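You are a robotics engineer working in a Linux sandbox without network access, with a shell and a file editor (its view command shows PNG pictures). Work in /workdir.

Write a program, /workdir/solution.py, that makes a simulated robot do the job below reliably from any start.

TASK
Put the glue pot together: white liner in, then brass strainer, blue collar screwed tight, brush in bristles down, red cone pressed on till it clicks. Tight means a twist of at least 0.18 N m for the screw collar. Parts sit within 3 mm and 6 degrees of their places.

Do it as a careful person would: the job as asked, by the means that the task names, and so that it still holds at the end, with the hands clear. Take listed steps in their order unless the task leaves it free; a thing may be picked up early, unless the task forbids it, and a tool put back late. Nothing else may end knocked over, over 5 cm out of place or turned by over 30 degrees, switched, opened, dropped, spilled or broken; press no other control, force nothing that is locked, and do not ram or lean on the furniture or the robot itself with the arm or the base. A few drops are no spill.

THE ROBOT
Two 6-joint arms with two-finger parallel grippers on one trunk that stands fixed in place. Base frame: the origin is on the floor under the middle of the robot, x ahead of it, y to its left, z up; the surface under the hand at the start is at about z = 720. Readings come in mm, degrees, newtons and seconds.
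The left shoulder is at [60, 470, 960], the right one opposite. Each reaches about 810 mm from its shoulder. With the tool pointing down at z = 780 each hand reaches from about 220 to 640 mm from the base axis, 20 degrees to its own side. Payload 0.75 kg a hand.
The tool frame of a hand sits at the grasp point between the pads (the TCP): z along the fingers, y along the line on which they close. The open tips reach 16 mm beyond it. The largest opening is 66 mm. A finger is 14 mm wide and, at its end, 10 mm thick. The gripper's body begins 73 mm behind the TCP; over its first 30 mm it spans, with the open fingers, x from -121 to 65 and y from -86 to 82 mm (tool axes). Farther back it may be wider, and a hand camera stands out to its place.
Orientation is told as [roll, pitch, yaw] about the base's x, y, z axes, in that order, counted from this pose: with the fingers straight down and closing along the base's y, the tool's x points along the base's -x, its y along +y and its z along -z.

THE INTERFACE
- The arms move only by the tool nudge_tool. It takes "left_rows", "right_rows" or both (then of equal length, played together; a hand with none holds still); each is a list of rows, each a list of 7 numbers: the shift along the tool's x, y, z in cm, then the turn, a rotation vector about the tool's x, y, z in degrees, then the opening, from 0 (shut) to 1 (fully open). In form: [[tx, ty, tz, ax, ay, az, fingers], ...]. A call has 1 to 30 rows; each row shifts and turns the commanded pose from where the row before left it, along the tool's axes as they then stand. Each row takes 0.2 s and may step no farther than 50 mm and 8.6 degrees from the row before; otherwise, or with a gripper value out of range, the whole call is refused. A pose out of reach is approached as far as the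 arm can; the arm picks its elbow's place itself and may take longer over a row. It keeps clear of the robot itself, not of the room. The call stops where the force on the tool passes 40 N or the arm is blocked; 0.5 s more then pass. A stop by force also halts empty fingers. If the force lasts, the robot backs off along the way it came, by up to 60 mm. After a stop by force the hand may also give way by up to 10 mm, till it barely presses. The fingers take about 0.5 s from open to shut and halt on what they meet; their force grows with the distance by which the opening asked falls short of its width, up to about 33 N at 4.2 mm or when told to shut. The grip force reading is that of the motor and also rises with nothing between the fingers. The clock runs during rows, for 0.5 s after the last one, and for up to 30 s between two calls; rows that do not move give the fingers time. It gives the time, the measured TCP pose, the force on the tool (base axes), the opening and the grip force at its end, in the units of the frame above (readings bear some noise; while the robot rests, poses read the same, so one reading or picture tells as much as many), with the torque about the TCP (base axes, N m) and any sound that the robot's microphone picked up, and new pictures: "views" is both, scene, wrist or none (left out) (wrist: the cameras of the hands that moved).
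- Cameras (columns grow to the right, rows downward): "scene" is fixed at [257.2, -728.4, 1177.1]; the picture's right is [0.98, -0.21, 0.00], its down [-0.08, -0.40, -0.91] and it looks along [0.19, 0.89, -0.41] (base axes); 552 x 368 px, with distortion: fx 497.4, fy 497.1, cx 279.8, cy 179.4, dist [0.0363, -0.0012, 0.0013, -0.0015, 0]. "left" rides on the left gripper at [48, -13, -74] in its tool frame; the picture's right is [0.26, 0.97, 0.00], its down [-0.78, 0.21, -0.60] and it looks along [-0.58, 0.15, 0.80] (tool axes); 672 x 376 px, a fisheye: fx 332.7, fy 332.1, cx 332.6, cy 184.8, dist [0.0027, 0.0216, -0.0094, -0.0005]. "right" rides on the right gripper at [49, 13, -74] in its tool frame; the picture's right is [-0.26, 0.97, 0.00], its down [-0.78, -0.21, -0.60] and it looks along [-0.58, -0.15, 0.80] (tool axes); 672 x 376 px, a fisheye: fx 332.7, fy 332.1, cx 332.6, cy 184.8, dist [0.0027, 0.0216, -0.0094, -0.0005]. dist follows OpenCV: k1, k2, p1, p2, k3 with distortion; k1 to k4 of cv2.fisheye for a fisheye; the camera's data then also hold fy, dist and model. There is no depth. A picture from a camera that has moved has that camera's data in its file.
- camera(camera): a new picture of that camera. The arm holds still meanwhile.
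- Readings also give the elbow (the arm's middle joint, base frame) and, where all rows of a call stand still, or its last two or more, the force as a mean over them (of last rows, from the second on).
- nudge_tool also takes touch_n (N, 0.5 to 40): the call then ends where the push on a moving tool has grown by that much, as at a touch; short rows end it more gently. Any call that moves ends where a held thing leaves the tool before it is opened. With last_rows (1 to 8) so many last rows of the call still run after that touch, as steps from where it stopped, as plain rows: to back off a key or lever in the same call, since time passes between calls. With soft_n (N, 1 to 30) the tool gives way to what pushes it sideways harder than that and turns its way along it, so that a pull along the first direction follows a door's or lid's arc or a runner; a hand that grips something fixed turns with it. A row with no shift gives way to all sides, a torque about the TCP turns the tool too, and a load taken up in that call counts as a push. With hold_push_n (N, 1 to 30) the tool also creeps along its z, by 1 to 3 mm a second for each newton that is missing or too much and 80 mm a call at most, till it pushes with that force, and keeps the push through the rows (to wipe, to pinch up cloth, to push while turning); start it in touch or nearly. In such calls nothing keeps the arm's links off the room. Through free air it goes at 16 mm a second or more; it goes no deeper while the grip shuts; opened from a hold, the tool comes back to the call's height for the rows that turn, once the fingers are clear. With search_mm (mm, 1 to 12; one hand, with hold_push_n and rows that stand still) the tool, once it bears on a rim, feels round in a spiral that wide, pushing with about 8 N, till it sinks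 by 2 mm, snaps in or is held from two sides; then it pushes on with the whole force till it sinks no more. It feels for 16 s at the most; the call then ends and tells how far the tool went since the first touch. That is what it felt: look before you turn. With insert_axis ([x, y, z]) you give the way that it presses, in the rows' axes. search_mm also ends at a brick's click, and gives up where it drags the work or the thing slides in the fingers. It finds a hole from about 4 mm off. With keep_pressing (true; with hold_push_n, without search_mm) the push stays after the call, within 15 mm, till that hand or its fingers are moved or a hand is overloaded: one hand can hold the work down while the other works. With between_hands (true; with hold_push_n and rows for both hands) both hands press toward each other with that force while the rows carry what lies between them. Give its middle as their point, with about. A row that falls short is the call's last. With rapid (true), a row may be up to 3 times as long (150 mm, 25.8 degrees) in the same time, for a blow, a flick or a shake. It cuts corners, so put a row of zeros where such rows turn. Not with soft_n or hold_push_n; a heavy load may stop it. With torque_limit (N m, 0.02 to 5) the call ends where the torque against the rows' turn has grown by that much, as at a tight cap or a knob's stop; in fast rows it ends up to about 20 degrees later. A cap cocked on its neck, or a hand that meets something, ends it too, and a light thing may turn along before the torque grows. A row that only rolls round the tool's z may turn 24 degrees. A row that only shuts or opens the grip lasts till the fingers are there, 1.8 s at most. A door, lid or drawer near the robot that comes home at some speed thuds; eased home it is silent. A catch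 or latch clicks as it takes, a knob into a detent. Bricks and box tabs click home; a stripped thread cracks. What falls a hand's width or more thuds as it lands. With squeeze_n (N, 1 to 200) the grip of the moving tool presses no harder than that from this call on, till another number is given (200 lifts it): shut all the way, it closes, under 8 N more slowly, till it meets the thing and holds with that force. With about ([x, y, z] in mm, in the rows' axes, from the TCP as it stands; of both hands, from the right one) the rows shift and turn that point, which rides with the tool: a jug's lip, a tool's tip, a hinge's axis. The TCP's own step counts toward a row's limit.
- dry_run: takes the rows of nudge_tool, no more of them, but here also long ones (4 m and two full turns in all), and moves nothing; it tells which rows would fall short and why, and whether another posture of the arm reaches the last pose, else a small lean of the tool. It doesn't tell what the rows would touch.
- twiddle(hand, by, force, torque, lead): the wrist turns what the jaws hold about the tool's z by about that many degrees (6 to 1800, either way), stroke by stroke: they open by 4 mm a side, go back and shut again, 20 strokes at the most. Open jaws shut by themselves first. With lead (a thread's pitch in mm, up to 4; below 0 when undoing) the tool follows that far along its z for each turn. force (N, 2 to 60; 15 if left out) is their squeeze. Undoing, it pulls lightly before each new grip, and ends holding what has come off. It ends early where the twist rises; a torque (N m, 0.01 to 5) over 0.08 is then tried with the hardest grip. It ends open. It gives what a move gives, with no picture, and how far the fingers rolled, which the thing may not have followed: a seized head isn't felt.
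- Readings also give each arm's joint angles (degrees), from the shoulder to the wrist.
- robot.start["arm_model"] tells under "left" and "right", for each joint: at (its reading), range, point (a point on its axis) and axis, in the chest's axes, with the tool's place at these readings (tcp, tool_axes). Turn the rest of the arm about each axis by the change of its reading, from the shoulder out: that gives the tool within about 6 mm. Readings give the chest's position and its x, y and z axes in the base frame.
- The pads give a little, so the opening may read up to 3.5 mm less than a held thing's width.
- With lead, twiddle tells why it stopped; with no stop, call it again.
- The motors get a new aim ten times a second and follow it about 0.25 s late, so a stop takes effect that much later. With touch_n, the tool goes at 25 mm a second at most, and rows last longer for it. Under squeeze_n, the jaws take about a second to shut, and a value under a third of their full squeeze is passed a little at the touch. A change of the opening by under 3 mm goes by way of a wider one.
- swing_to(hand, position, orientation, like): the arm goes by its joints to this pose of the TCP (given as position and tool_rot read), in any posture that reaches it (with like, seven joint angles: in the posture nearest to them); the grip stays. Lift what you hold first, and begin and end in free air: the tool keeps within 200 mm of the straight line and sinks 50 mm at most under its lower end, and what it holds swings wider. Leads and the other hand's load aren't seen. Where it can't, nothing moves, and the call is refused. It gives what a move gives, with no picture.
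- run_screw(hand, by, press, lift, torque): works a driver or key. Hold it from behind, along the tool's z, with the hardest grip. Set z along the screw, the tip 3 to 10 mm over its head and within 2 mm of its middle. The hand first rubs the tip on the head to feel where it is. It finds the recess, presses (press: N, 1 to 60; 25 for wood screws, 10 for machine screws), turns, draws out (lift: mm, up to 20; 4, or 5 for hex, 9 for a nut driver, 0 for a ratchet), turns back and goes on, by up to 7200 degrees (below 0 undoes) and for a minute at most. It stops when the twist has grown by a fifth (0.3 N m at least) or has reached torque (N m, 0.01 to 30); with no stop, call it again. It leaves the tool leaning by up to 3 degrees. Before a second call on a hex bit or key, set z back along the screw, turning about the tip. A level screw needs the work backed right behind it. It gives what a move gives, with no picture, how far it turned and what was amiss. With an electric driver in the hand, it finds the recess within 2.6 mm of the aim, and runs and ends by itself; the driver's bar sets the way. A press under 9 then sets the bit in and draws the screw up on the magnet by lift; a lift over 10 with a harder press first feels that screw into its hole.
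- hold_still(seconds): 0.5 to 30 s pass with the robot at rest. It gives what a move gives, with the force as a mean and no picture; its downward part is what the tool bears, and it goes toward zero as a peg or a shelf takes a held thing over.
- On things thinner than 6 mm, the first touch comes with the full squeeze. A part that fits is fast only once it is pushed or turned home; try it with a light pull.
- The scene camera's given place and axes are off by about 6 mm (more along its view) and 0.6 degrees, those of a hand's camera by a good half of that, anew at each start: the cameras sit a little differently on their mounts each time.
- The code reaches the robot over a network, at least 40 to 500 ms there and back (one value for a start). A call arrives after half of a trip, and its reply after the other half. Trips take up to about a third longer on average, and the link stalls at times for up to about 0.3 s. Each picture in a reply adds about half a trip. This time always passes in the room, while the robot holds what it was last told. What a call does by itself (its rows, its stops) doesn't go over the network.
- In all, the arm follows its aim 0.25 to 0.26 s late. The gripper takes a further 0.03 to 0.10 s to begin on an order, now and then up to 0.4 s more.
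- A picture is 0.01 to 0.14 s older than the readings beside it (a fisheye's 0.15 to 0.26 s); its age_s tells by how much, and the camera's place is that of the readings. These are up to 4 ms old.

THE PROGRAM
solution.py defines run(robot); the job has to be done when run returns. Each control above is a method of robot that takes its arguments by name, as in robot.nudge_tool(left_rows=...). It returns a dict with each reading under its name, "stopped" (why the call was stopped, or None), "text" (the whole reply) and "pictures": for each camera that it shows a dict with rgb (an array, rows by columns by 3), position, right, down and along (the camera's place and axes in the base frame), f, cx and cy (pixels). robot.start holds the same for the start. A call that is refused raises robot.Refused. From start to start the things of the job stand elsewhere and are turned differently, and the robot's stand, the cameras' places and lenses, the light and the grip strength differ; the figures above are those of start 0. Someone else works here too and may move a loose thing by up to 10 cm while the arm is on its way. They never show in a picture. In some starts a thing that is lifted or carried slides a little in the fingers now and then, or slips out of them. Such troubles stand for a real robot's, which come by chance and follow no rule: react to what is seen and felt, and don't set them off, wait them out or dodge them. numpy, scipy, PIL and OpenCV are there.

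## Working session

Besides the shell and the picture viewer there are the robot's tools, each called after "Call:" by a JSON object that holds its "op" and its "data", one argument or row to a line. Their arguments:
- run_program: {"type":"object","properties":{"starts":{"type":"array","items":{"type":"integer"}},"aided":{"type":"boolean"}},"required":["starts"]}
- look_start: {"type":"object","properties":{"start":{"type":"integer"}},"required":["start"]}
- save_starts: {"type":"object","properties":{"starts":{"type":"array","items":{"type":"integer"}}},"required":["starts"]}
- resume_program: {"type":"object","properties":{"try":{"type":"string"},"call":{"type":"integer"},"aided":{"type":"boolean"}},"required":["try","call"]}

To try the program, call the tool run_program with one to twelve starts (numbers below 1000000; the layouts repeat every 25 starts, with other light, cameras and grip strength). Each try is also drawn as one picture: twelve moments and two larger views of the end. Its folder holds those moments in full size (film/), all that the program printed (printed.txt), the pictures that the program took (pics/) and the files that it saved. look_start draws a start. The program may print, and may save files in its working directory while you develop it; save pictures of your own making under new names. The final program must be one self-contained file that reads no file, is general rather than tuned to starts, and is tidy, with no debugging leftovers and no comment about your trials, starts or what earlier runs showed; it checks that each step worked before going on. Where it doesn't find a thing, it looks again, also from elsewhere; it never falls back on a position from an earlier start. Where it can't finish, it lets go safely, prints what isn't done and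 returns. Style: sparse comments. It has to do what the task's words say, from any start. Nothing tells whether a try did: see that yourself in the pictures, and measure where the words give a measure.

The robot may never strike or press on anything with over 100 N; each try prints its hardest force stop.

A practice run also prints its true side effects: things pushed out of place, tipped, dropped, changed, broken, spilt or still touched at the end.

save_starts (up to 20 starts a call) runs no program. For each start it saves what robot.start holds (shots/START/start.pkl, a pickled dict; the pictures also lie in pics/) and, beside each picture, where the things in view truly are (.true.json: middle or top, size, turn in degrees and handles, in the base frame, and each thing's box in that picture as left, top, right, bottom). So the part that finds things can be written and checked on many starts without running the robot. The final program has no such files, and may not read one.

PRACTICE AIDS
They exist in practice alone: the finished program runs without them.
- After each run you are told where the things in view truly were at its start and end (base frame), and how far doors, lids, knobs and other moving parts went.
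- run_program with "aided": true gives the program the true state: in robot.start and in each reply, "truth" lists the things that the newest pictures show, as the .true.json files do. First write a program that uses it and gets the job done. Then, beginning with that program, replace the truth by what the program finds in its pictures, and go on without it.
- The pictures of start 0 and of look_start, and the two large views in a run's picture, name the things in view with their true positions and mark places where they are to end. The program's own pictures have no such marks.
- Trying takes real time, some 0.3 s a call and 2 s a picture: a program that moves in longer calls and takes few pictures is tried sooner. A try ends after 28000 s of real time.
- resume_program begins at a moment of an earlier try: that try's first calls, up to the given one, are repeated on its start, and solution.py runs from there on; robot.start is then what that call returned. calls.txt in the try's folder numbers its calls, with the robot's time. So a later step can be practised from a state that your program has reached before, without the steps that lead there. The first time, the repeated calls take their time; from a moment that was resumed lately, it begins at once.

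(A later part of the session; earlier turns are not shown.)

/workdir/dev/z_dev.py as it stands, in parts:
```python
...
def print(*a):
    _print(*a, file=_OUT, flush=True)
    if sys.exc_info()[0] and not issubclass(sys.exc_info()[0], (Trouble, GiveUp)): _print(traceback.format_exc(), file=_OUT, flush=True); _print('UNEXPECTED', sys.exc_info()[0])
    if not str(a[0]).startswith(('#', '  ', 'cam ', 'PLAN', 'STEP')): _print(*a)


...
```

View /tmp/ends046.png

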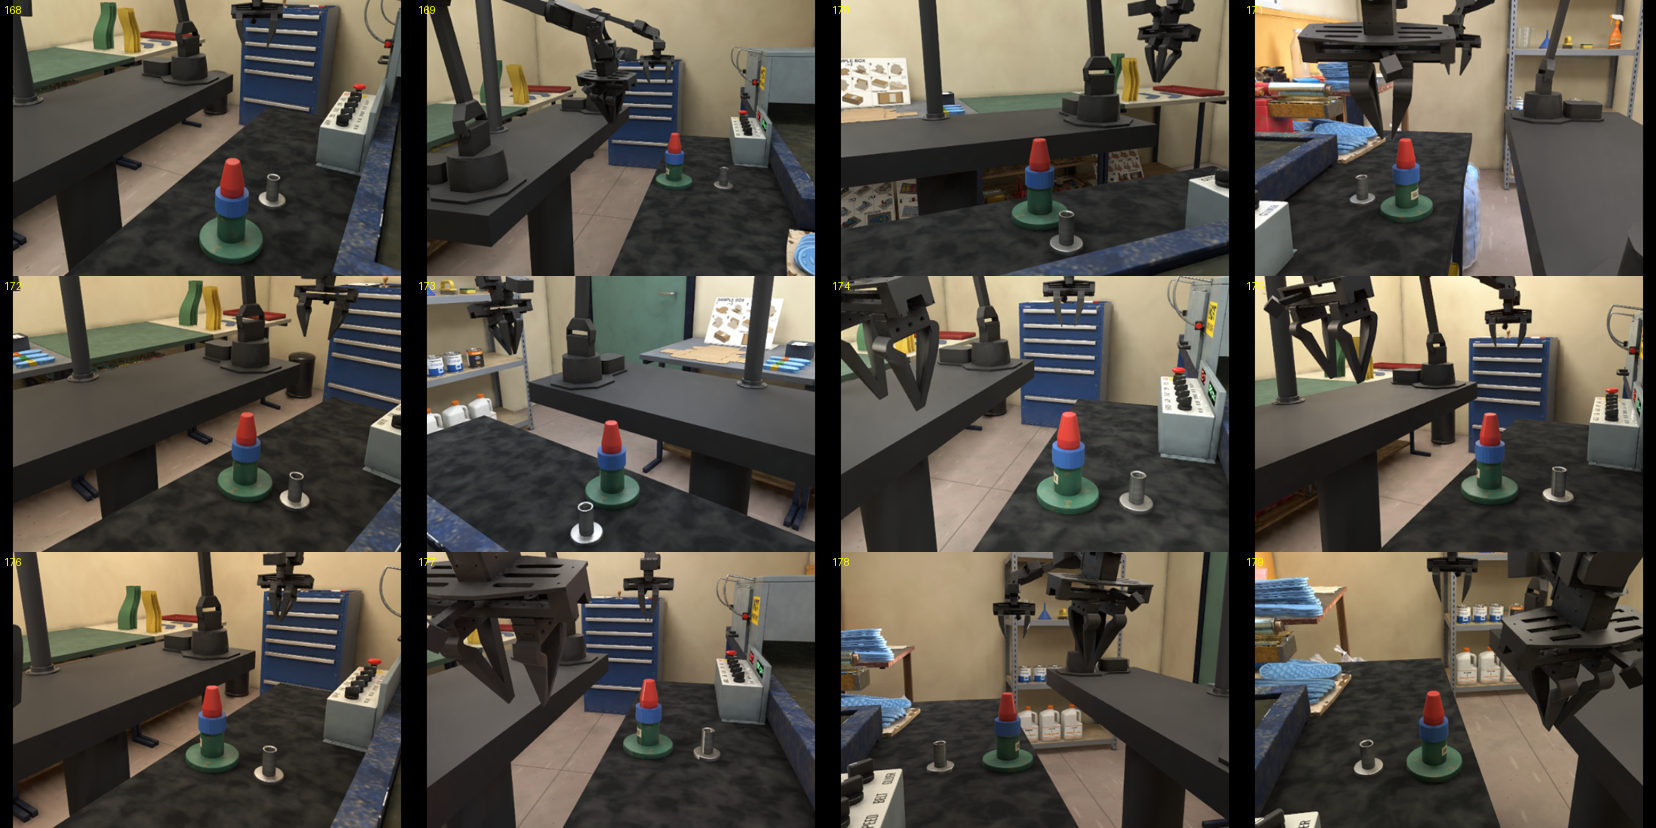

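```bash
cd /workdir && python3 - <<'E'
import glob
from PIL import Image, ImageDraw
W,H=276,184
ss=[169,174,175,178,179]
for s in ss:
    fs=sorted(glob.glob(f'runs/046_start{s}/pics/*_scene.png'))
    print(s,[f.split('/')[-1][:3] for f in fs])
E
grep -n "def pick" -A75 solution.py | head -150
```

```text
169 ['000', '020']
174 ['000']
175 ['000', '098']
178 ['000']
179 ['000', '022']
1348:    def pickup(self, name):
1349-        base, frame, _ = self.world.pose(name)
1350-        here = self.costs(name, (base, frame[:, 2]))
1351-        if here.min() < np.inf:
1352-            direct = here + self.costs(name)
1353-            if direct.min() < np.inf:
1354-                return self.choose(name, direct)
1355-            for batch in self.detours(name):
1356-                totals = [here + costs + rest for _, costs, rest in batch]
1357-                if min(map(np.min, totals), default=np.inf) < np.inf:
1358-                    return self.choose(name, min(totals, key=np.min))
1359-        return self.choose(name, self.costs(name, (base, frame[:, 2]), grasps=SPARE_GRASPS), grasps=SPARE_GRASPS)
1360-
1361-    def clearing_pickup(self, name):
1362-        """A part and its pickup: a loose one that is in the way and can be moved, or else this one."""
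1363-        base, frame, _ = self.world.pose(name)
1364-        loose = [part for part in self.world.carried_by("table") if part in ORDER and part != name]
1365-        ranked = sorted([name, *loose],
1366-                        key=lambda part: self.costs(name, (base, frame[:, 2]), [part]).min() + 15 * (part != name))
1367-        for part in ranked[:ranked.index(name)]:
1368-            with suppress(NoWay):
1369-                return part, *self.pickup(part)
1370-        return name, *self.pickup(name)
1371-
1372-    def stopover(self, name, hand, held):
1373-        """Where and how to put a held part down: so that it can go on to the pot from there, or else just anywhere."""
1374-        best, dead_end = (np.inf, None, None), 1000
1375-        for batch in self.detours(name):
1376-            for pose, _, rest in batch:
1377-                cost, near = self.handiest(name, hand, held, *pose)
1378-                best = min(best, (cost + min(rest, dead_end), pose, near), key=lambda option: option[0])
1379-            if best[0] < dead_end:
1380-                break
1381-        if best[0] == np.inf:
1382-            raise Trouble(f"there is no place to put the {name} down")
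1383-        return best[1:]
1384-
1385-    def upright_hand(self, pot, slack=0):
1386-        """The hand that can stand straight over a pot at this place, if any."""
1387-        stretch, hand = min((self.rig.arms[hand].chain.stretch(pot + 128 * UP, DOWN), hand) for hand in HANDS)
1388-        return hand if stretch < self.rig.REACH + slack else None
1389-
1390-    def pot_place(self):
1391-        """The nearest place with room to spare for a hand straight over it, to which the pot can be slid."""
1392-        pot, obstacles = self.world.pose("pot")[0], self.rig.obstacles(self.world.stack())
1393-        for distance in range(10, 200, 5):
1394-            ways = [rot([0, 0, heading])[:, 0] for heading in range(0, 360, 10)]
1395-            options = [(min(self.rig.clearance(SHAPES["pot"].hull + pot + share * distance * way, obstacles)
1396-                            for share in (0.3, 0.6, 1.1)), k)
1397-                       for k, way in enumerate(ways) if self.upright_hand(pot + distance * way, -6)
1398-                       and self.world.chart.margin(pot + distance * way) > 45]
1399-            if options and max(options)[0] > 8:
1400-                return pot + distance * ways[max(options)[1]]
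1401-        raise NoWay("there is no room for the pot within reach", "pot")
1402-
1403-
1404-class Job:
1405-    """The steps of the job. Each reads from the world's state what is to be done, so any can be tried again."""
1406-
1407-    def __init__(self, robot):
1408-        self.rig = Rig(robot)
1409-        self.world, self.planner = self.rig.world, Planner(self.rig)
1410-        self.start = {camera: View(camera, picture) for camera, picture in robot.start["pictures"].items()}
1411-        self.turned, self.resists = 0.0, False
1412-        self.lost, self.tries = None, 0
1413-
1414-    def survey(self):
1415-        """Finds the things, the table, and each hand's camera against its fingers."""
1416-        rig, world, scene = self.rig, self.world, self.start["scene"]
1417-        world.absorb([scene, *(self.start[hand] for hand in HANDS)])
1418-        charted = [scene]
1419-        for hand, arm in sorted(rig.arms.items(), key=lambda item: item[1].side * item[1].position[1]):
1420-            views, openings = [self.start[hand]], [arm.opening]
1421-            for opening, (x, y, z), heading, tilt in ((53, (330, 300, 1050), 0, -35), (38, (370, 200, 990), -40, 0)):
1422-                arm.grip = opening / 66
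1423-                with suppress(Trouble):
--
1579:    def pick(self, name, hand, held, near):
1580-        self.seize(name, hand, held, near)
1581-        self.world.hand_over(name, hand, [1.5, 1, 1.5, 1.5, 2, 1.5])
1582-        self.rig.rise(hand, 25)
1583-        self.rig.look(hand)
1584-
1585-    def let_go(self, name, hand):
1586-        self.rig.grip(hand, wide_open(name))
1587-        self.rig.withdraw(hand)
1588-
1589-    def put_down(self, name, hand):
1590-        """Sets a held part down in a free place: by sight, or by feel if it does not show in the hand."""
1591-        rig, world = self.rig, self.world
1592-
1593-        def goal(height):
1594-            return holding_pose(self.held(name), base + height * UP, axis, near)
1595-
1596-        for _ in range(3):
1597-            held = self.held(name)
1598-            (base, axis), near = self.planner.stopover(name, hand, held)
1599-            rig.travel(hand, *goal(50))
1600-            rig.look(hand)
1601-            self.check_hold(name)
1602-            if not self.has_swung(name, held):
1603-                break
1604-        if world.shows(name):
1605-            self.settle(hand, lambda: goal(5), self.held(name)[0], 3, lambda: None)
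1606-        rig.press(hand, 4, 8 if world.shows(name) else 70)
1607-        self.check_hold(name)
1608-        world.set_down(name, *world.pose(name)[:2], 4)
1609-        self.let_go(name, hand)
1610-        rig.look(hand, wanted=[name])
1611-
1612-    def held(self, name):
1613-        node = self.world.nodes[name]
1614-        return node.base, node.frame[:, 2]
1615-
1616-    def seating(self, name):
1617-        """How far the part is above its seat and off the pot's axis, and how far it leans."""
1618-        base, frame, _ = self.world.relative(name, "pot")
1619-        middle = base + 0.6 * SHAPES[name].height * frame[:, 2]
1620-        return base[2] - PARTS[name].seat, np.hypot(*middle[:2]), angle(frame[:, 2], UP)
1621-
1622-    def sink(self, name, hand):
1623-        """Lets the part down into the pot, and feels its way where it is held up."""
1624-        before, feel = np.inf, {}
1625-        for force in (5, 6, 7, 7, 7):
1626-            height = self.seating(name)[0]
1627-            stuck = height > before - 3
1628-            if height < 14 or (stuck and feel):
1629-                return
1630-            before, feel = height, {"search_mm": min(4 + self.tries, 8)} if stuck else {}
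1631-            self.rig.press(hand, force, height, **feel)
1632-
1633-    def insert(self, name, hand, near):
1634-        rig, world, part = self.rig, self.world, PARTS[name]
1635-        place, held = world.pose("pot")[0], self.held(name)
1636-
1637-        def goal(height):
1638-            base, frame, _ = world.pose("pot")
1639-            return holding_pose(self.held(name), base + height * frame[:, 2], frame[:, 2], near)
1640-
1641-        def look():
1642-            self.check_hold(name)
1643-            self.expect("pot", place, hand, other(hand))
1644-            if not world.shows(name):
1645-                self.lost = name
1646-                raise Trouble(f"the {name} does not show in the hand")
1647-            if self.has_swung(name, held):
1648-                raise Trouble(f"the {name} has swung in the fingers")
1649-
1650-        def settle(height, tolerance):
1651-            self.settle(hand, lambda: goal(height), self.held(name)[0], tolerance, look)
```

View /workdir/runs/046_start178/film.png

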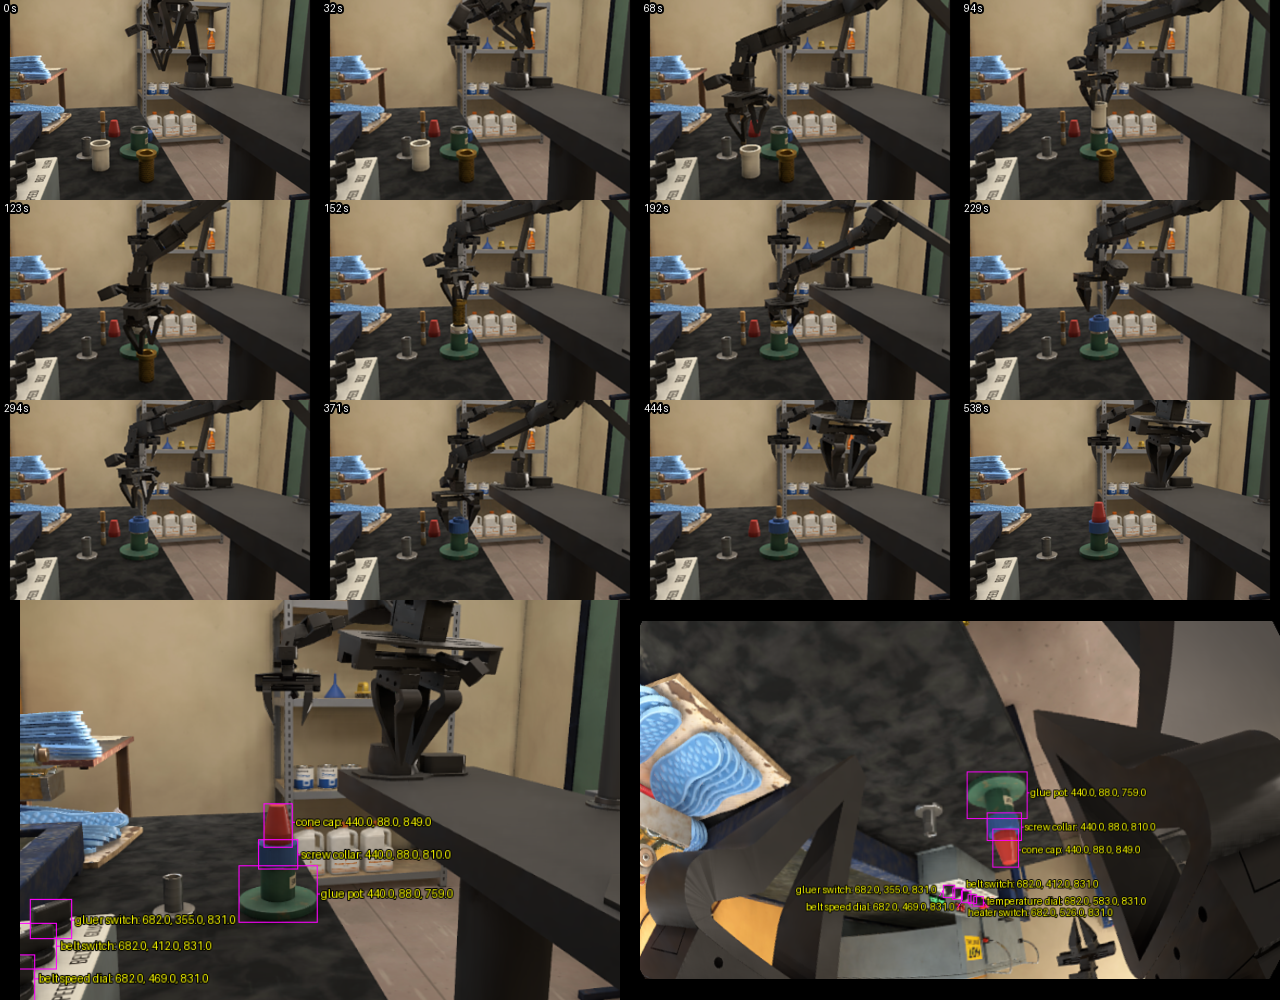

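View /workdir/runs/046_start175/film.png

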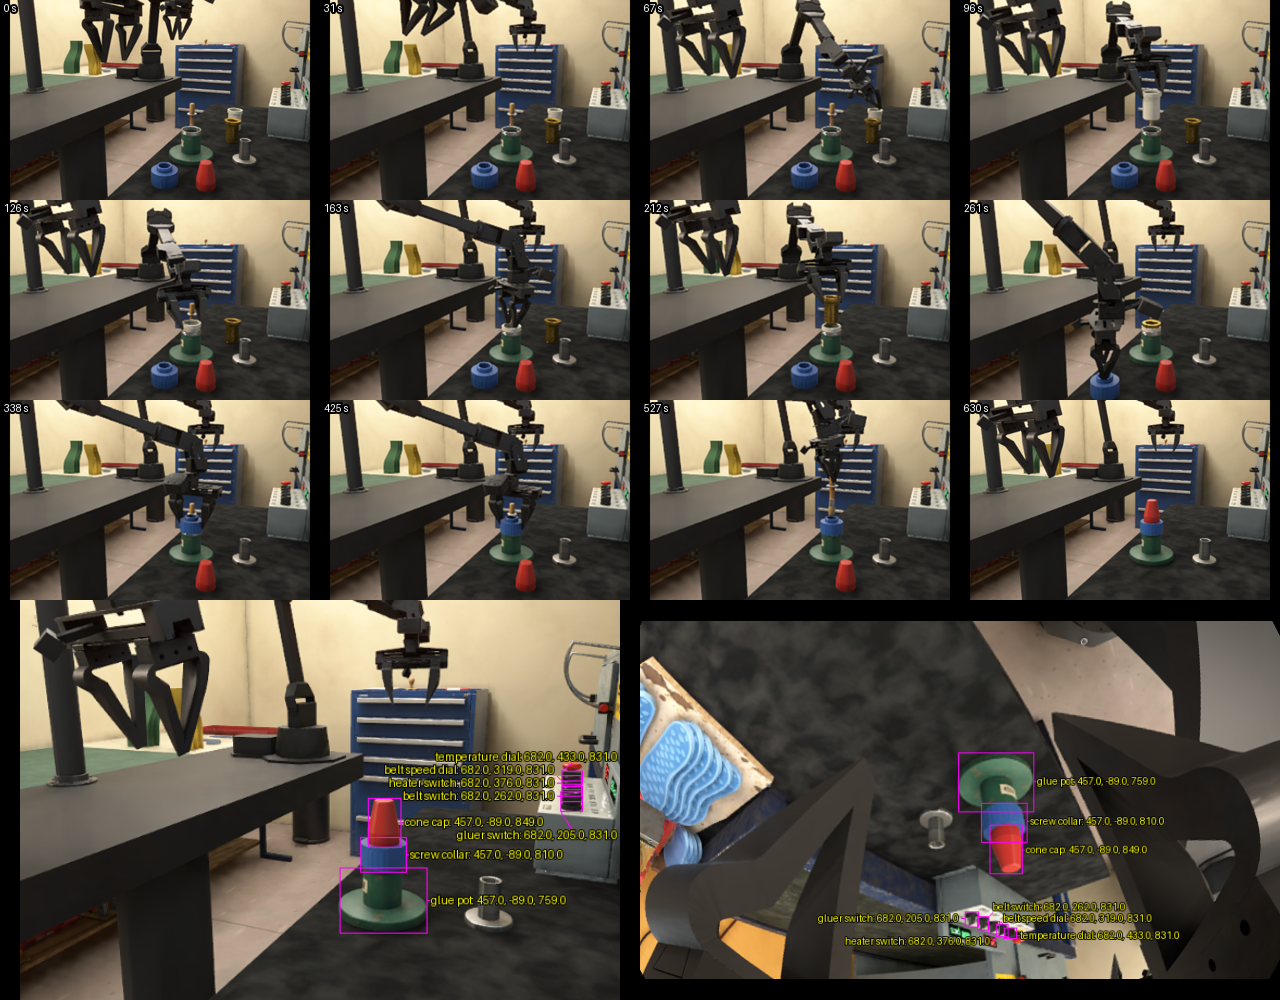

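Call:
{"op": "run_program", "data": {
  "starts": [180,181,182,183,184,185,186,187,188,189,190,191]
}}

```text
start 180: the program ran to its end; ended at 556 s after 180 calls; force stops 0; side effects: none; picture: runs/047_start180/film.png
truly, at the start (base frame, mm): glue pot middle [508.0, 117.0, 759.0], turned 163.0 degrees; liner middle [341.0, 175.0, 755.0], turned -153.0 degrees; strainer middle [356.0, -169.0, 755.0], turned 49.0 degrees; pot brush middle [429.0, -87.0, 777.0], turned -6.0 degrees; screw collar middle [341.0, 34.0, 740.0], turned 172.0 degrees; cone cap middle [317.0, -47.0, 748.0], turned 164.0 degrees; gluer switch middle [582.0, 255.0, 831.0], turned to -45.0 degrees (shut -45.0, open 45.0); belt switch middle [582.0, 312.0, 831.0], turned to -45.0 degrees (shut -45.0, open 45.0); belt speed dial middle [582.0, 369.0, 831.0], turned to -45.0 degrees (shut -45.0, open 45.0); brush holder middle [492.0, -10.0, 749.0], turned -90.0 degrees; temperature dial middle [582.0, 483.0, 831.0], turned to 0.0 degrees (shut -45.0, open 45.0)
truly, at the end (base frame, mm): glue pot middle [509.0, 117.0, 759.0], turned 162.0 degrees; screw collar middle [509.0, 117.0, 810.0], turned 152.0 degrees; cone cap middle [509.0, 117.0, 849.0], turned -176.0 degrees; heater switch middle [582.0, 426.0, 831.0], turned to -45.0 degrees (shut -45.0, open 45.0); belt speed dial middle [582.0, 369.0, 831.0], turned to -45.0 degrees (shut -45.0, open 45.0); temperature dial middle [582.0, 483.0, 831.0], turned to 0.0 degrees (shut -45.0, open 45.0); belt switch middle [582.0, 312.0, 831.0], turned to -45.0 degrees (shut -45.0, open 45.0); gluer switch middle [582.0, 255.0, 831.0], turned to -45.0 degrees (shut -45.0, open 45.0)
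truly, parts that move: gluer switch turns from -45 (shut) to 45 (open) degrees: -45 at the start, -45 to -45 on the way, -45 at the end; belt switch turns from -45 (shut) to 45 (open) degrees: -45 at the start, -45 to -45 on the way, -45 at the end; belt speed dial turns from -45 (shut) to 45 (open) degrees: -45 at the start, -45 to -45 on the way, -45 at the end; temperature dial turns from -45 (shut) to 45 (open) degrees: 0 at the start, 0 to 0 on the way, 0 at the end; heater switch turns from -45 (shut) to 45 (open) degrees: -45 at the start, -45 to -45 on the way, -45 at the end
With the collar: the collar has moved.
The glue pot is put together.

start 181: the program ran to its end; ended at 675 s after 211 calls; force stops 0; side effects: none; picture: runs/047_start181/film.png
truly, at the start (base frame, mm): glue pot middle [403.0, 88.0, 759.0], turned -106.0 degrees; liner middle [422.0, 307.0, 755.0], turned -93.0 degrees; strainer middle [536.0, 210.0, 755.0], turned -38.0 degrees; pot brush middle [553.0, 15.0, 777.0], turned -25.0 degrees; screw collar middle [445.0, -53.0, 740.0], turned 86.0 degrees; cone cap middle [482.0, -151.0, 748.0], turned -166.0 degrees; brush holder middle [542.0, 90.0, 749.0], turned -90.0 degrees; gluer switch middle [632.0, 355.0, 831.0], turned to -45.0 degrees (shut -45.0, open 45.0); belt switch middle [632.0, 412.0, 831.0], turned to -45.0 degrees (shut -45.0, open 45.0); belt speed dial middle [632.0, 469.0, 831.0], turned to -45.0 degrees (shut -45.0, open 45.0)
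truly, at the end (base frame, mm): glue pot middle [404.0, 88.0, 759.0], turned -106.0 degrees; screw collar middle [404.0, 88.0, 810.0], turned 78.0 degrees; cone cap middle [404.0, 88.0, 849.0], turned 125.0 degrees; belt switch middle [632.0, 412.0, 831.0], turned to -45.0 degrees (shut -45.0, open 45.0); gluer switch middle [632.0, 355.0, 831.0], turned to -45.0 degrees (shut -45.0, open 45.0); belt speed dial middle [632.0, 469.0, 831.0], turned to -45.0 degrees (shut -45.0, open 45.0); heater switch middle [632.0, 526.0, 831.0], turned to -45.0 degrees (shut -45.0, open 45.0); temperature dial middle [632.0, 583.0, 831.0], turned to 0.0 degrees (shut -45.0, open 45.0); brush holder middle [542.0, 90.0, 749.0], turned -90.0 degrees
truly, parts that move: gluer switch turns from -45 (shut) to 45 (open) degrees: -45 at the start, -45 to -45 on the way, -45 at the end; belt switch turns from -45 (shut) to 45 (open) degrees: -45 at the start, -45 to -45 on the way, -45 at the end; belt speed dial turns from -45 (shut) to 45 (open) degrees: -45 at the start, -45 to -45 on the way, -45 at the end; heater switch turns from -45 (shut) to 45 (open) degrees: -45 at the start, -45 to -45 on the way, -45 at the end; temperature dial turns from -45 (shut) to 45 (open) degrees: 0 at the start, 0 to 0 on the way, 0 at the end
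The glue pot is put together.

start 182: the program ran to its end; ended at 541 s after 189 calls; force stops 0; side effects: none; picture: runs/047_start182/film.png
truly, at the start (base frame, mm): glue pot middle [420.0, 196.0, 759.0], turned -17.0 degrees; liner middle [550.0, 284.0, 755.0], turned 135.0 degrees; strainer middle [471.0, 42.0, 755.0], turned -49.0 degrees; pot brush middle [534.0, -60.0, 777.0], turned 150.0 degrees; screw collar middle [402.0, -106.0, 740.0], turned 15.0 degrees; cone cap middle [391.0, 2.0, 748.0], turned 55.0 degrees; gluer switch middle [632.0, 405.0, 831.0], turned to -45.0 degrees (shut -45.0, open 45.0); brush holder middle [542.0, 140.0, 749.0], turned -90.0 degrees; belt switch middle [632.0, 462.0, 831.0], turned to -45.0 degrees (shut -45.0, open 45.0); heater switch middle [632.0, 576.0, 831.0], turned to -45.0 degrees (shut -45.0, open 45.0)
truly, at the end (base frame, mm): glue pot middle [421.0, 196.0, 759.0], turned -17.0 degrees; screw collar middle [421.0, 196.0, 810.0], turned -143.0 degrees; cone cap middle [421.0, 196.0, 849.0], turned 74.0 degrees; belt speed dial middle [632.0, 519.0, 831.0], turned to -45.0 degrees (shut -45.0, open 45.0); belt switch middle [632.0, 462.0, 831.0], turned to -45.0 degrees (shut -45.0, open 45.0); gluer switch middle [632.0, 405.0, 831.0], turned to -45.0 degrees (shut -45.0, open 45.0); temperature dial middle [632.0, 633.0, 831.0], turned to 0.0 degrees (shut -45.0, open 45.0)
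truly, parts that move: gluer switch turns from -45 (shut) to 45 (open) degrees: -45 at the start, -45 to -45 on the way, -45 at the end; belt switch turns from -45 (shut) to 45 (open) degrees: -45 at the start, -45 to -45 on the way, -45 at the end; heater switch turns from -45 (shut) to 45 (open) degrees: -45 at the start, -45 to -45 on the way, -45 at the end; belt speed dial turns from -45 (shut) to 45 (open) degrees: -45 at the start, -45 to -45 on the way, -45 at the end; temperature dial turns from -45 (shut) to 45 (open) degrees: 0 at the start, 0 to 0 on the way, 0 at the end; glue roller turns from 0 (shut) to 360 (open) degrees: 0 at the start, 0 to 0 on the way, 0 at the end
The glue pot is put together.

start 183: the program ran to its end; ended at 603 s after 195 calls; force stops 0; side effects: none; picture: runs/047_start183/film.png
truly, at the start (base frame, mm): glue pot middle [486.0, -71.0, 759.0], turned -2.0 degrees; liner middle [488.0, 180.0, 755.0], turned 74.0 degrees; strainer middle [581.0, 76.0, 755.0], turned 62.0 degrees; pot brush middle [498.0, 108.0, 777.0], turned 3.0 degrees; screw collar middle [502.0, -270.0, 740.0], turned 59.0 degrees; cone cap middle [613.0, -88.0, 748.0], turned -78.0 degrees; temperature dial middle [682.0, 483.0, 831.0], turned to 0.0 degrees (shut -45.0, open 45.0); brush holder middle [592.0, -10.0, 749.0], turned -90.0 degrees; heater switch middle [682.0, 426.0, 831.0], turned to -45.0 degrees (shut -45.0, open 45.0)
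truly, at the end (base frame, mm): glue pot middle [487.0, -66.0, 759.0], turned -7.0 degrees; screw collar middle [487.0, -66.0, 810.0], turned 65.0 degrees; cone cap middle [487.0, -66.0, 849.0], turned -65.0 degrees; belt speed dial middle [682.0, 369.0, 831.0], turned to -45.0 degrees (shut -45.0, open 45.0); heater switch middle [682.0, 426.0, 831.0], turned to -45.0 degrees (shut -45.0, open 45.0); belt switch middle [682.0, 312.0, 831.0], turned to -45.0 degrees (shut -45.0, open 45.0); temperature dial middle [682.0, 483.0, 831.0], turned to 0.0 degrees (shut -45.0, open 45.0); gluer switch middle [682.0, 255.0, 831.0], turned to -45.0 degrees (shut -45.0, open 45.0)
truly, parts that move: temperature dial turns from -45 (shut) to 45 (open) degrees: 0 at the start, 0 to 0 on the way, 0 at the end; heater switch turns from -45 (shut) to 45 (open) degrees: -45 at the start, -45 to -45 on the way, -45 at the end; belt switch turns from -45 (shut) to 45 (open) degrees: -45 at the start, -45 to -45 on the way, -45 at the end; gluer switch turns from -45 (shut) to 45 (open) degrees: -45 at the start, -45 to -45 on the way, -45 at the end; belt speed dial turns from -45 (shut) to 45 (open) degrees: -45 at the start, -45 to -45 on the way, -45 at the end
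The glue pot is put together.

start 184: the program ran to its end; ended at 193 s after 30 calls; force stops 0; side effects: none; picture: runs/047_start184/film.png
truly, at the start (base frame, mm): glue pot middle [504.0, 66.0, 759.0], turned -106.0 degrees; liner middle [639.0, 135.0, 755.0], turned 29.0 degrees; strainer middle [595.0, 219.0, 755.0], turned -155.0 degrees; pot brush middle [471.0, 268.0, 777.0], turned -166.0 degrees; screw collar middle [496.0, -144.0, 740.0], turned 108.0 degrees; cone cap middle [619.0, -107.0, 748.0], turned -1.0 degrees; brush holder middle [642.0, 40.0, 749.0], turned -90.0 degrees; gluer switch middle [732.0, 305.0, 831.0], turned to -45.0 degrees (shut -45.0, open 45.0); belt switch middle [732.0, 362.0, 831.0], turned to -45.0 degrees (shut -45.0, open 45.0)
truly, at the end (base frame, mm): glue pot middle [504.0, 66.0, 759.0], turned -106.0 degrees; liner middle [715.0, 80.0, 755.0], turned 27.0 degrees; strainer middle [595.0, 219.0, 755.0], turned -155.0 degrees; pot brush middle [471.0, 268.0, 777.0], turned -166.0 degrees; screw collar middle [496.0, -144.0, 740.0], turned 108.0 degrees; cone cap middle [619.0, -107.0, 748.0], turned -1.0 degrees; belt switch middle [732.0, 362.0, 831.0], turned to -45.0 degrees (shut -45.0, open 45.0); belt speed dial middle [732.0, 419.0, 831.0], turned to -45.0 degrees (shut -45.0, open 45.0); gluer switch middle [732.0, 305.0, 831.0], turned to -45.0 degrees (shut -45.0, open 45.0); heater switch middle [732.0, 476.0, 831.0], turned to -45.0 degrees (shut -45.0, open 45.0); temperature dial middle [732.0, 533.0, 831.0], turned to 0.0 degrees (shut -45.0, open 45.0)
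truly, parts that move: gluer switch turns from -45 (shut) to 45 (open) degrees: -45 at the start, -45 to -45 on the way, -45 at the end; belt switch turns from -45 (shut) to 45 (open) degrees: -45 at the start, -45 to -45 on the way, -45 at the end; belt speed dial turns from -45 (shut) to 45 (open) degrees: -45 at the start, -45 to -45 on the way, -45 at the end; heater switch turns from -45 (shut) to 45 (open) degrees: -45 at the start, -45 to -45 on the way, -45 at the end; temperature dial turns from -45 (shut) to 45 (open) degrees: 0 at the start, 0 to 0 on the way, 0 at the end
With the liner: the liner has moved.
With the liner: no hand has a way to move the liner.
With the liner: no hand has a way to move the liner.
With the liner: no hand has a way to move the liner.
With the liner: no hand has a way to move the liner.
With the liner: no hand has a way to move the liner.
With the liner: no hand has a way to move the liner.
With the liner: no hand has a way to move the liner.
With the liner: no hand has a way to move the liner.
Giving up: the liner does not get into its place.
Not done: liner, strainer, collar, brush, cone.

start 185: the program ran to its end; ended at 583 s after 191 calls; force stops 0; side effects: none; picture: runs/047_start185/film.png
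truly, at the start (base frame, mm): glue pot middle [415.0, 55.0, 759.0], turned -2.0 degrees; liner middle [417.0, 226.0, 755.0], turned 117.0 degrees; strainer middle [521.0, 180.0, 755.0], turned 134.0 degrees; pot brush middle [554.0, -132.0, 777.0], turned 132.0 degrees; screw collar middle [446.0, -150.0, 740.0], turned -42.0 degrees; cone cap middle [386.0, -61.0, 748.0], turned 29.0 degrees; gluer switch middle [632.0, 305.0, 831.0], turned to -45.0 degrees (shut -45.0, open 45.0); belt switch middle [632.0, 362.0, 831.0], turned to -45.0 degrees (shut -45.0, open 45.0); brush holder middle [542.0, 40.0, 749.0], turned -90.0 degrees; belt speed dial middle [632.0, 419.0, 831.0], turned to -45.0 degrees (shut -45.0, open 45.0); heater switch middle [632.0, 476.0, 831.0], turned to -45.0 degrees (shut -45.0, open 45.0)
truly, at the end (base frame, mm): glue pot middle [415.0, 54.0, 759.0], turned -2.0 degrees; screw collar middle [415.0, 54.0, 810.0], turned -70.0 degrees; cone cap middle [415.0, 54.0, 849.0], turned -10.0 degrees; belt switch middle [632.0, 362.0, 831.0], turned to -45.0 degrees (shut -45.0, open 45.0); belt speed dial middle [632.0, 419.0, 831.0], turned to -45.0 degrees (shut -45.0, open 45.0); gluer switch middle [632.0, 305.0, 831.0], turned to -45.0 degrees (shut -45.0, open 45.0); heater switch middle [632.0, 476.0, 831.0], turned to -45.0 degrees (shut -45.0, open 45.0); temperature dial middle [632.0, 533.0, 831.0], turned to 0.0 degrees (shut -45.0, open 45.0)
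truly, parts that move: gluer switch turns from -45 (shut) to 45 (open) degrees: -45 at the start, -45 to -45 on the way, -45 at the end; belt switch turns from -45 (shut) to 45 (open) degrees: -45 at the start, -45 to -45 on the way, -45 at the end; belt speed dial turns from -45 (shut) to 45 (open) degrees: -45 at the start, -45 to -45 on the way, -45 at the end; heater switch turns from -45 (shut) to 45 (open) degrees: -45 at the start, -45 to -45 on the way, -45 at the end; temperature dial turns from -45 (shut) to 45 (open) degrees: 0 at the start, 0 to 0 on the way, 0 at the end
The glue pot is put together.

start 186: the program ran to its end; ended at 560 s after 181 calls; force stops 0; side effects: none; picture: runs/047_start186/film.png
truly, at the start (base frame, mm): glue pot middle [379.0, -77.0, 759.0], turned -100.0 degrees; liner middle [459.0, 164.0, 755.0], turned 119.0 degrees; strainer middle [453.0, 51.0, 755.0], turned 101.0 degrees; pot brush middle [503.0, -78.0, 785.0], turned 73.0 degrees; screw collar middle [384.0, -217.0, 740.0], turned -94.0 degrees; cone cap middle [506.0, -253.0, 748.0], turned 42.0 degrees; brush holder middle [498.0, -56.0, 749.0], turned -99.0 degrees; gluer switch middle [632.0, 205.0, 831.0], turned to -45.0 degrees (shut -45.0, open 45.0); belt switch middle [632.0, 262.0, 831.0], turned to -45.0 degrees (shut -45.0, open 45.0); belt speed dial middle [632.0, 319.0, 831.0], turned to -45.0 degrees (shut -45.0, open 45.0); heater switch middle [632.0, 376.0, 831.0], turned to -45.0 degrees (shut -45.0, open 45.0)
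truly, at the end (base frame, mm): glue pot middle [379.0, -77.0, 759.0], turned -100.0 degrees; screw collar middle [379.0, -77.0, 810.0], turned -101.0 degrees; cone cap middle [379.0, -77.0, 849.0], turned 65.0 degrees; heater switch middle [632.0, 376.0, 831.0], turned to -45.0 degrees (shut -45.0, open 45.0); belt speed dial middle [632.0, 319.0, 831.0], turned to -45.0 degrees (shut -45.0, open 45.0); temperature dial middle [632.0, 433.0, 831.0], turned to 0.0 degrees (shut -45.0, open 45.0); belt switch middle [632.0, 262.0, 831.0], turned to -45.0 degrees (shut -45.0, open 45.0); gluer switch middle [632.0, 205.0, 831.0], turned to -45.0 degrees (shut -45.0, open 45.0); brush holder middle [498.0, -56.0, 749.0], turned -99.0 degrees
truly, parts that move: gluer switch turns from -45 (shut) to 45 (open) degrees: -45 at the start, -45 to -45 on the way, -45 at the end; belt switch turns from -45 (shut) to 45 (open) degrees: -45 at the start, -45 to -45 on the way, -45 at the end; belt speed dial turns from -45 (shut) to 45 (open) degrees: -45 at the start, -45 to -45 on the way, -45 at the end; heater switch turns from -45 (shut) to 45 (open) degrees: -45 at the start, -45 to -45 on the way, -45 at the end; temperature dial turns from -45 (shut) to 45 (open) degrees: 0 at the start, 0 to 0 on the way, 0 at the end
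With the cone: the cone has moved.
The glue pot is put together.

start 187: the program ran to its end; ended at 595 s after 210 calls; force stops 0; side effects: none; picture: runs/047_start187/film.png
truly, at the start (base frame, mm): glue pot middle [467.0, -6.0, 759.0], turned -106.0 degrees; liner middle [481.0, 158.0, 755.0], turned -24.0 degrees; strainer middle [583.0, 196.0, 755.0], turned 139.0 degrees; pot brush middle [600.0, -32.0, 777.0], turned 35.0 degrees; screw collar middle [472.0, -217.0, 740.0], turned 86.0 degrees; cone cap middle [581.0, -179.0, 748.0], turned -62.0 degrees; brush holder middle [605.0, 9.0, 749.0], turned -95.0 degrees; gluer switch middle [682.0, 255.0, 831.0], turned to -45.0 degrees (shut -45.0, open 45.0); belt switch middle [682.0, 312.0, 831.0], turned to -45.0 degrees (shut -45.0, open 45.0)
truly, at the end (base frame, mm): glue pot middle [447.0, -26.0, 759.0], turned -107.0 degrees; screw collar middle [447.0, -26.0, 810.0], turned 97.0 degrees; cone cap middle [447.0, -26.0, 849.0], turned -50.0 degrees; belt speed dial middle [682.0, 369.0, 831.0], turned to -45.0 degrees (shut -45.0, open 45.0); heater switch middle [682.0, 426.0, 831.0], turned to -45.0 degrees (shut -45.0, open 45.0); belt switch middle [682.0, 312.0, 831.0], turned to -45.0 degrees (shut -45.0, open 45.0); temperature dial middle [682.0, 483.0, 831.0], turned to 0.0 degrees (shut -45.0, open 45.0); gluer switch middle [682.0, 255.0, 831.0], turned to -45.0 degrees (shut -45.0, open 45.0)
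truly, parts that move: gluer switch turns from -45 (shut) to 45 (open) degrees: -45 at the start, -45 to -45 on the way, -45 at the end; belt switch turns from -45 (shut) to 45 (open) degrees: -45 at the start, -45 to -45 on the way, -45 at the end; belt speed dial turns from -45 (shut) to 45 (open) degrees: -45 at the start, -45 to -45 on the way, -45 at the end; heater switch turns from -45 (shut) to 45 (open) degrees: -45 at the start, -45 to -45 on the way, -45 at the end; temperature dial turns from -45 (shut) to 45 (open) degrees: 0 at the start, 0 to 0 on the way, 0 at the end
The glue pot is put together.

start 188: the program ran to its end; ended at 1082 s after 265 calls; force stops 0; side effects: none; picture: runs/047_start188/film.png
truly, at the start (base frame, mm): glue pot middle [476.0, 47.0, 759.0], turned -94.0 degrees; liner middle [436.0, 242.0, 755.0], turned -155.0 degrees; strainer middle [584.0, 164.0, 755.0], turned -106.0 degrees; pot brush middle [472.0, 154.0, 777.0], turned 0.0 degrees; screw collar middle [431.0, -171.0, 740.0], turned -91.0 degrees; cone cap middle [586.0, -199.0, 748.0], turned -96.0 degrees; gluer switch middle [682.0, 305.0, 831.0], turned to -45.0 degrees (shut -45.0, open 45.0); brush holder middle [592.0, 40.0, 749.0], turned -90.0 degrees; belt switch middle [682.0, 362.0, 831.0], turned to -45.0 degrees (shut -45.0, open 45.0); belt speed dial middle [682.0, 419.0, 831.0], turned to -45.0 degrees (shut -45.0, open 45.0)
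truly, at the end (base frame, mm): glue pot middle [468.0, 51.0, 759.0], turned -93.0 degrees; screw collar middle [468.0, 51.0, 810.0], turned 11.0 degrees; cone cap middle [468.0, 51.0, 849.0], turned -116.0 degrees; belt switch middle [682.0, 362.0, 831.0], turned to -45.0 degrees (shut -45.0, open 45.0); belt speed dial middle [682.0, 419.0, 831.0], turned to -45.0 degrees (shut -45.0, open 45.0); gluer switch middle [682.0, 305.0, 831.0], turned to -45.0 degrees (shut -45.0, open 45.0); heater switch middle [682.0, 476.0, 831.0], turned to -45.0 degrees (shut -45.0, open 45.0); temperature dial middle [682.0, 533.0, 831.0], turned to 0.0 degrees (shut -45.0, open 45.0)
truly, parts that move: gluer switch turns from -45 (shut) to 45 (open) degrees: -45 at the start, -45 to -45 on the way, -45 at the end; belt switch turns from -45 (shut) to 45 (open) degrees: -45 at the start, -45 to -45 on the way, -45 at the end; belt speed dial turns from -45 (shut) to 45 (open) degrees: -45 at the start, -45 to -45 on the way, -45 at the end; heater switch turns from -45 (shut) to 45 (open) degrees: -45 at the start, -45 to -45 on the way, -45 at the end; temperature dial turns from -45 (shut) to 45 (open) degrees: 0 at the start, 0 to 0 on the way, 0 at the end; glue roller turns from 0 (shut) to 360 (open) degrees: 0 at the start, 0 to 0 on the way, 0 at the end
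With the collar: stopped in row 15 (right hand): the held thing left the tool; the commanded pose is now the measured one.
With the collar: stopped in row 12 (right hand): the held thing left the tool; the commanded pose is now the measured one.
The glue pot is put together.

start 189: the program ran to its end; ended at 694 s after 205 calls; force stops 0; side effects: none; picture: runs/047_start189/film.png
truly, at the start (base frame, mm): glue pot middle [361.0, 79.0, 759.0], turned -171.0 degrees; liner middle [486.0, 218.0, 755.0], turned 165.0 degrees; strainer middle [478.0, 133.0, 755.0], turned 102.0 degrees; pot brush middle [367.0, 210.0, 777.0], turned -137.0 degrees; screw collar middle [357.0, -144.0, 740.0], turned -137.0 degrees; cone cap middle [436.0, -58.0, 748.0], turned 162.0 degrees; brush holder middle [492.0, 40.0, 749.0], turned -90.0 degrees; gluer switch middle [582.0, 305.0, 831.0], turned to -45.0 degrees (shut -45.0, open 45.0); belt switch middle [582.0, 362.0, 831.0], turned to -45.0 degrees (shut -45.0, open 45.0); heater switch middle [582.0, 476.0, 831.0], turned to -45.0 degrees (shut -45.0, open 45.0)
truly, at the end (base frame, mm): glue pot middle [362.0, 79.0, 759.0], turned -171.0 degrees; screw collar middle [362.0, 79.0, 810.0], turned -88.0 degrees; cone cap middle [362.0, 79.0, 849.0], turned 169.0 degrees; belt switch middle [582.0, 362.0, 831.0], turned to -45.0 degrees (shut -45.0, open 45.0); belt speed dial middle [582.0, 419.0, 831.0], turned to -45.0 degrees (shut -45.0, open 45.0); gluer switch middle [582.0, 305.0, 831.0], turned to -45.0 degrees (shut -45.0, open 45.0); heater switch middle [582.0, 476.0, 831.0], turned to -45.0 degrees (shut -45.0, open 45.0); temperature dial middle [582.0, 533.0, 831.0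], turned to 0.0 degrees (shut -45.0, open 45.0); brush holder middle [492.0, 40.0, 749.0], turned -90.0 degrees
truly, parts that move: gluer switch turns from -45 (shut) to 45 (open) degrees: -45 at the start, -45 to -45 on the way, -45 at the end; belt switch turns from -45 (shut) to 45 (open) degrees: -45 at the start, -45 to -45 on the way, -45 at the end; heater switch turns from -45 (shut) to 45 (open) degrees: -45 at the start, -45 to -45 on the way, -45 at the end; belt speed dial turns from -45 (shut) to 45 (open) degrees: -45 at the start, -45 to -45 on the way, -45 at the end; temperature dial turns from -45 (shut) to 45 (open) degrees: 0 at the start, 0 to 0 on the way, 0 at the end
With the liner: the liner has moved.
With the strainer: stopped in row 6 (left hand): the held thing left the tool; the commanded pose is now the measured one.
The glue pot is put together.

start 190: the program ran to its end; ended at 601 s after 206 calls; force stops 0; side effects: none; picture: runs/047_start190/film.png
truly, at the start (base frame, mm): glue pot middle [448.0, -17.0, 759.0], turned -88.0 degrees; liner middle [590.0, 127.0, 755.0], turned -74.0 degrees; strainer middle [438.0, 125.0, 755.0], turned 103.0 degrees; pot brush middle [476.0, -227.0, 777.0], turned -162.0 degrees; screw collar middle [417.0, -144.0, 740.0], turned -99.0 degrees; cone cap middle [600.0, -196.0, 748.0], turned 180.0 degrees; brush holder middle [592.0, -10.0, 749.0], turned -90.0 degrees
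truly, at the end (base frame, mm): glue pot middle [438.0, -25.0, 759.0], turned -88.0 degrees; screw collar middle [438.0, -25.0, 810.0], turned 4.0 degrees; cone cap middle [438.0, -25.0, 849.0], turned -160.0 degrees; belt speed dial middle [682.0, 369.0, 831.0], turned to -45.0 degrees (shut -45.0, open 45.0); heater switch middle [682.0, 426.0, 831.0], turned to -45.0 degrees (shut -45.0, open 45.0); belt switch middle [682.0, 312.0, 831.0], turned to -45.0 degrees (shut -45.0, open 45.0); temperature dial middle [682.0, 483.0, 831.0], turned to 0.0 degrees (shut -45.0, open 45.0); gluer switch middle [682.0, 255.0, 831.0], turned to -45.0 degrees (shut -45.0, open 45.0)
truly, parts that move: belt switch turns from -45 (shut) to 45 (open) degrees: -45 at the start, -45 to -45 on the way, -45 at the end; gluer switch turns from -45 (shut) to 45 (open) degrees: -45 at the start, -45 to -45 on the way, -45 at the end; belt speed dial turns from -45 (shut) to 45 (open) degrees: -45 at the start, -45 to -45 on the way, -45 at the end; heater switch turns from -45 (shut) to 45 (open) degrees: -45 at the start, -45 to -45 on the way, -45 at the end; temperature dial turns from -45 (shut) to 45 (open) degrees: 0 at the start, 0 to 0 on the way, 0 at the end
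With the collar: the collar has moved.
The glue pot is put together.

start 191: the program did not end by itself; ended at 45 s after 10 calls; force stops 0; side effects: none; picture: runs/047_start191/film.png
truly, at the start (base frame, mm): glue pot middle [478.0, 52.0, 759.0], turned -86.0 degrees; liner middle [503.0, 260.0, 755.0], turned -13.0 degrees; strainer middle [584.0, -108.0, 755.0], turned -2.0 degrees; pot brush middle [595.0, 178.0, 777.0], turned 124.0 degrees; screw collar middle [393.0, -68.0, 740.0], turned -121.0 degrees; cone cap middle [518.0, -180.0, 748.0], turned -10.0 degrees; brush holder middle [592.0, 40.0, 749.0], turned -90.0 degrees; gluer switch middle [682.0, 305.0, 831.0], turned to -45.0 degrees (shut -45.0, open 45.0)
truly, at the end (base frame, mm): glue pot middle [478.0, 52.0, 759.0], turned -86.0 degrees; liner middle [503.0, 260.0, 755.0], turned -13.0 degrees; strainer middle [584.0, -108.0, 755.0], turned -2.0 degrees; pot brush middle [595.0, 178.0, 777.0], turned 124.0 degrees; screw collar middle [393.0, -68.0, 740.0], turned -121.0 degrees; cone cap middle [518.0, -180.0, 748.0], turned -10.0 degrees; belt switch middle [682.0, 362.0, 831.0], turned to -45.0 degrees (shut -45.0, open 45.0); belt speed dial middle [682.0, 419.0, 831.0], turned to -45.0 degrees (shut -45.0, open 45.0); gluer switch middle [682.0, 305.0, 831.0], turned to -45.0 degrees (shut -45.0, open 45.0); heater switch middle [682.0, 476.0, 831.0], turned to -45.0 degrees (shut -45.0, open 45.0); temperature dial middle [682.0, 533.0, 831.0], turned to 0.0 degrees (shut -45.0, open 45.0); brush holder middle [592.0, 40.0, 749.0], turned -90.0 degrees
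truly, parts that move: gluer switch turns from -45 (shut) to 45 (open) degrees: -45 at the start, -45 to -45 on the way, -45 at the end; belt switch turns from -45 (shut) to 45 (open) degrees: -45 at the start, -45 to -45 on the way, -45 at the end; belt speed dial turns from -45 (shut) to 45 (open) degrees: -45 at the start, -45 to -45 on the way, -45 at the end; heater switch turns from -45 (shut) to 45 (open) degrees: -45 at the start, -45 to -45 on the way, -45 at the end; temperature dial turns from -45 (shut) to 45 (open) degrees: 0 at the start, 0 to 0 on the way, 0 at the end
```

```bash
cd /workdir; ls -la --time-style=full-iso runs/047_start191 runs/047_start191/pics runs/047_start190 | head -70; cat runs/047_start191/printed.txt; cat runs/047_start191/calls.txt; free -m; uptime
```

```text
runs/047_start190:
total 1624
drwxr-xr-x   4 agent agent    4096 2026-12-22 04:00:37.186913783 +0000 .
drwxr-xr-x 254 agent agent   12288 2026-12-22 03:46:00.814922303 +0000 ..
-rw-r--r--   1 agent agent    4603 1970-01-01 00:00:00.000000000 +0000 calls.txt
drwxr-xr-x   2 agent agent    4096 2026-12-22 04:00:37.074913784 +0000 film
-rw-r--r--   1 agent agent 1523657 1970-01-01 00:00:00.000000000 +0000 film.png
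drwxr-xr-x   2 agent agent   12288 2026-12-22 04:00:04.318627523 +0000 pics
-rw-r--r--   1 agent agent      69 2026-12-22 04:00:12.098914027 +0000 printed.txt
-rw-r--r--   1 agent agent   93265 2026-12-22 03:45:34.808907938 +0000 solution.py

runs/047_start191:
total 1328
drwxr-xr-x   4 agent agent    4096 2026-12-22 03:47:26.586921469 +0000 .
drwxr-xr-x 254 agent agent   12288 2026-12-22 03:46:00.814922303 +0000 ..
-rw-r--r--   1 agent agent     201 1970-01-01 00:00:00.000000000 +0000 calls.txt
drwxr-xr-x   2 agent agent    4096 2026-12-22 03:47:26.242921472 +0000 film
-rw-r--r--   1 agent agent 1236021 1970-01-01 00:00:00.000000000 +0000 film.png
drwxr-xr-x   2 agent agent    4096 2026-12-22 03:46:53.129781505 +0000 pics
-rw-r--r--   1 agent agent       0 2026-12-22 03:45:11.134922786 +0000 printed.txt
-rw-r--r--   1 agent agent   93265 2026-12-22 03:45:09.999987617 +0000 solution.py

runs/047_start191/pics:
total 2424
drwxr-xr-x 2 agent agent   4096 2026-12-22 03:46:53.129781505 +0000 .
drwxr-xr-x 4 agent agent   4096 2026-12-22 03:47:26.586921469 +0000 ..
-rw-r--r-- 1 agent agent    271 1970-01-01 00:00:00.000000000 +0000 000_left.json
-rw-r--r-- 1 agent agent 304152 1970-01-01 00:00:00.000000000 +0000 000_left.png
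-rw-r--r-- 1 agent agent    274 1970-01-01 00:00:00.000000000 +0000 000_right.json
-rw-r--r-- 1 agent agent 328823 1970-01-01 00:00:00.000000000 +0000 000_right.png
-rw-r--r-- 1 agent agent    274 1970-01-01 00:00:00.000000000 +0000 000_scene.json
-rw-r--r-- 1 agent agent 270957 1970-01-01 00:00:00.000000000 +0000 000_scene.png
-rw-r--r-- 1 agent agent    272 1970-01-01 00:00:00.000000000 +0000 003_left.json
-rw-r--r-- 1 agent agent 288885 1970-01-01 00:00:00.000000000 +0000 003_left.png
-rw-r--r-- 1 agent agent    273 1970-01-01 00:00:00.000000000 +0000 005_left.json
-rw-r--r-- 1 agent agent 301445 1970-01-01 00:00:00.000000000 +0000 005_left.png
-rw-r--r-- 1 agent agent    275 1970-01-01 00:00:00.000000000 +0000 009_left.json
-rw-r--r-- 1 agent agent 322767 1970-01-01 00:00:00.000000000 +0000 009_left.png
-rw-r--r-- 1 agent agent    275 1970-01-01 00:00:00.000000000 +0000 012_right.json
-rw-r--r-- 1 agent agent 294820 1970-01-01 00:00:00.000000000 +0000 012_right.png
-rw-r--r-- 1 agent agent    274 1970-01-01 00:00:00.000000000 +0000 015_right.json
-rw-r--r-- 1 agent agent 313795 1970-01-01 00:00:00.000000000 +0000 015_right.png
1 11.5 s nudge_tool
2 12.6 s nudge_tool
3 16.7 s nudge_tool
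4 17.7 s nudge_tool
5 32.2 s nudge_tool
6 33.3 s nudge_tool
7 38.1 s nudge_tool
8 39.2 s nudge_tool
9 43.4 s nudge_tool
10 44.5 s nudge_tool
               total        used        free      shared  buff/cache   available
Mem:            3987         372        3539          13         327        3615
Swap:              0           0           0
 04:18:27 up 11:42,  0 users,  load average: 0.16, 0.33, 1.96
```

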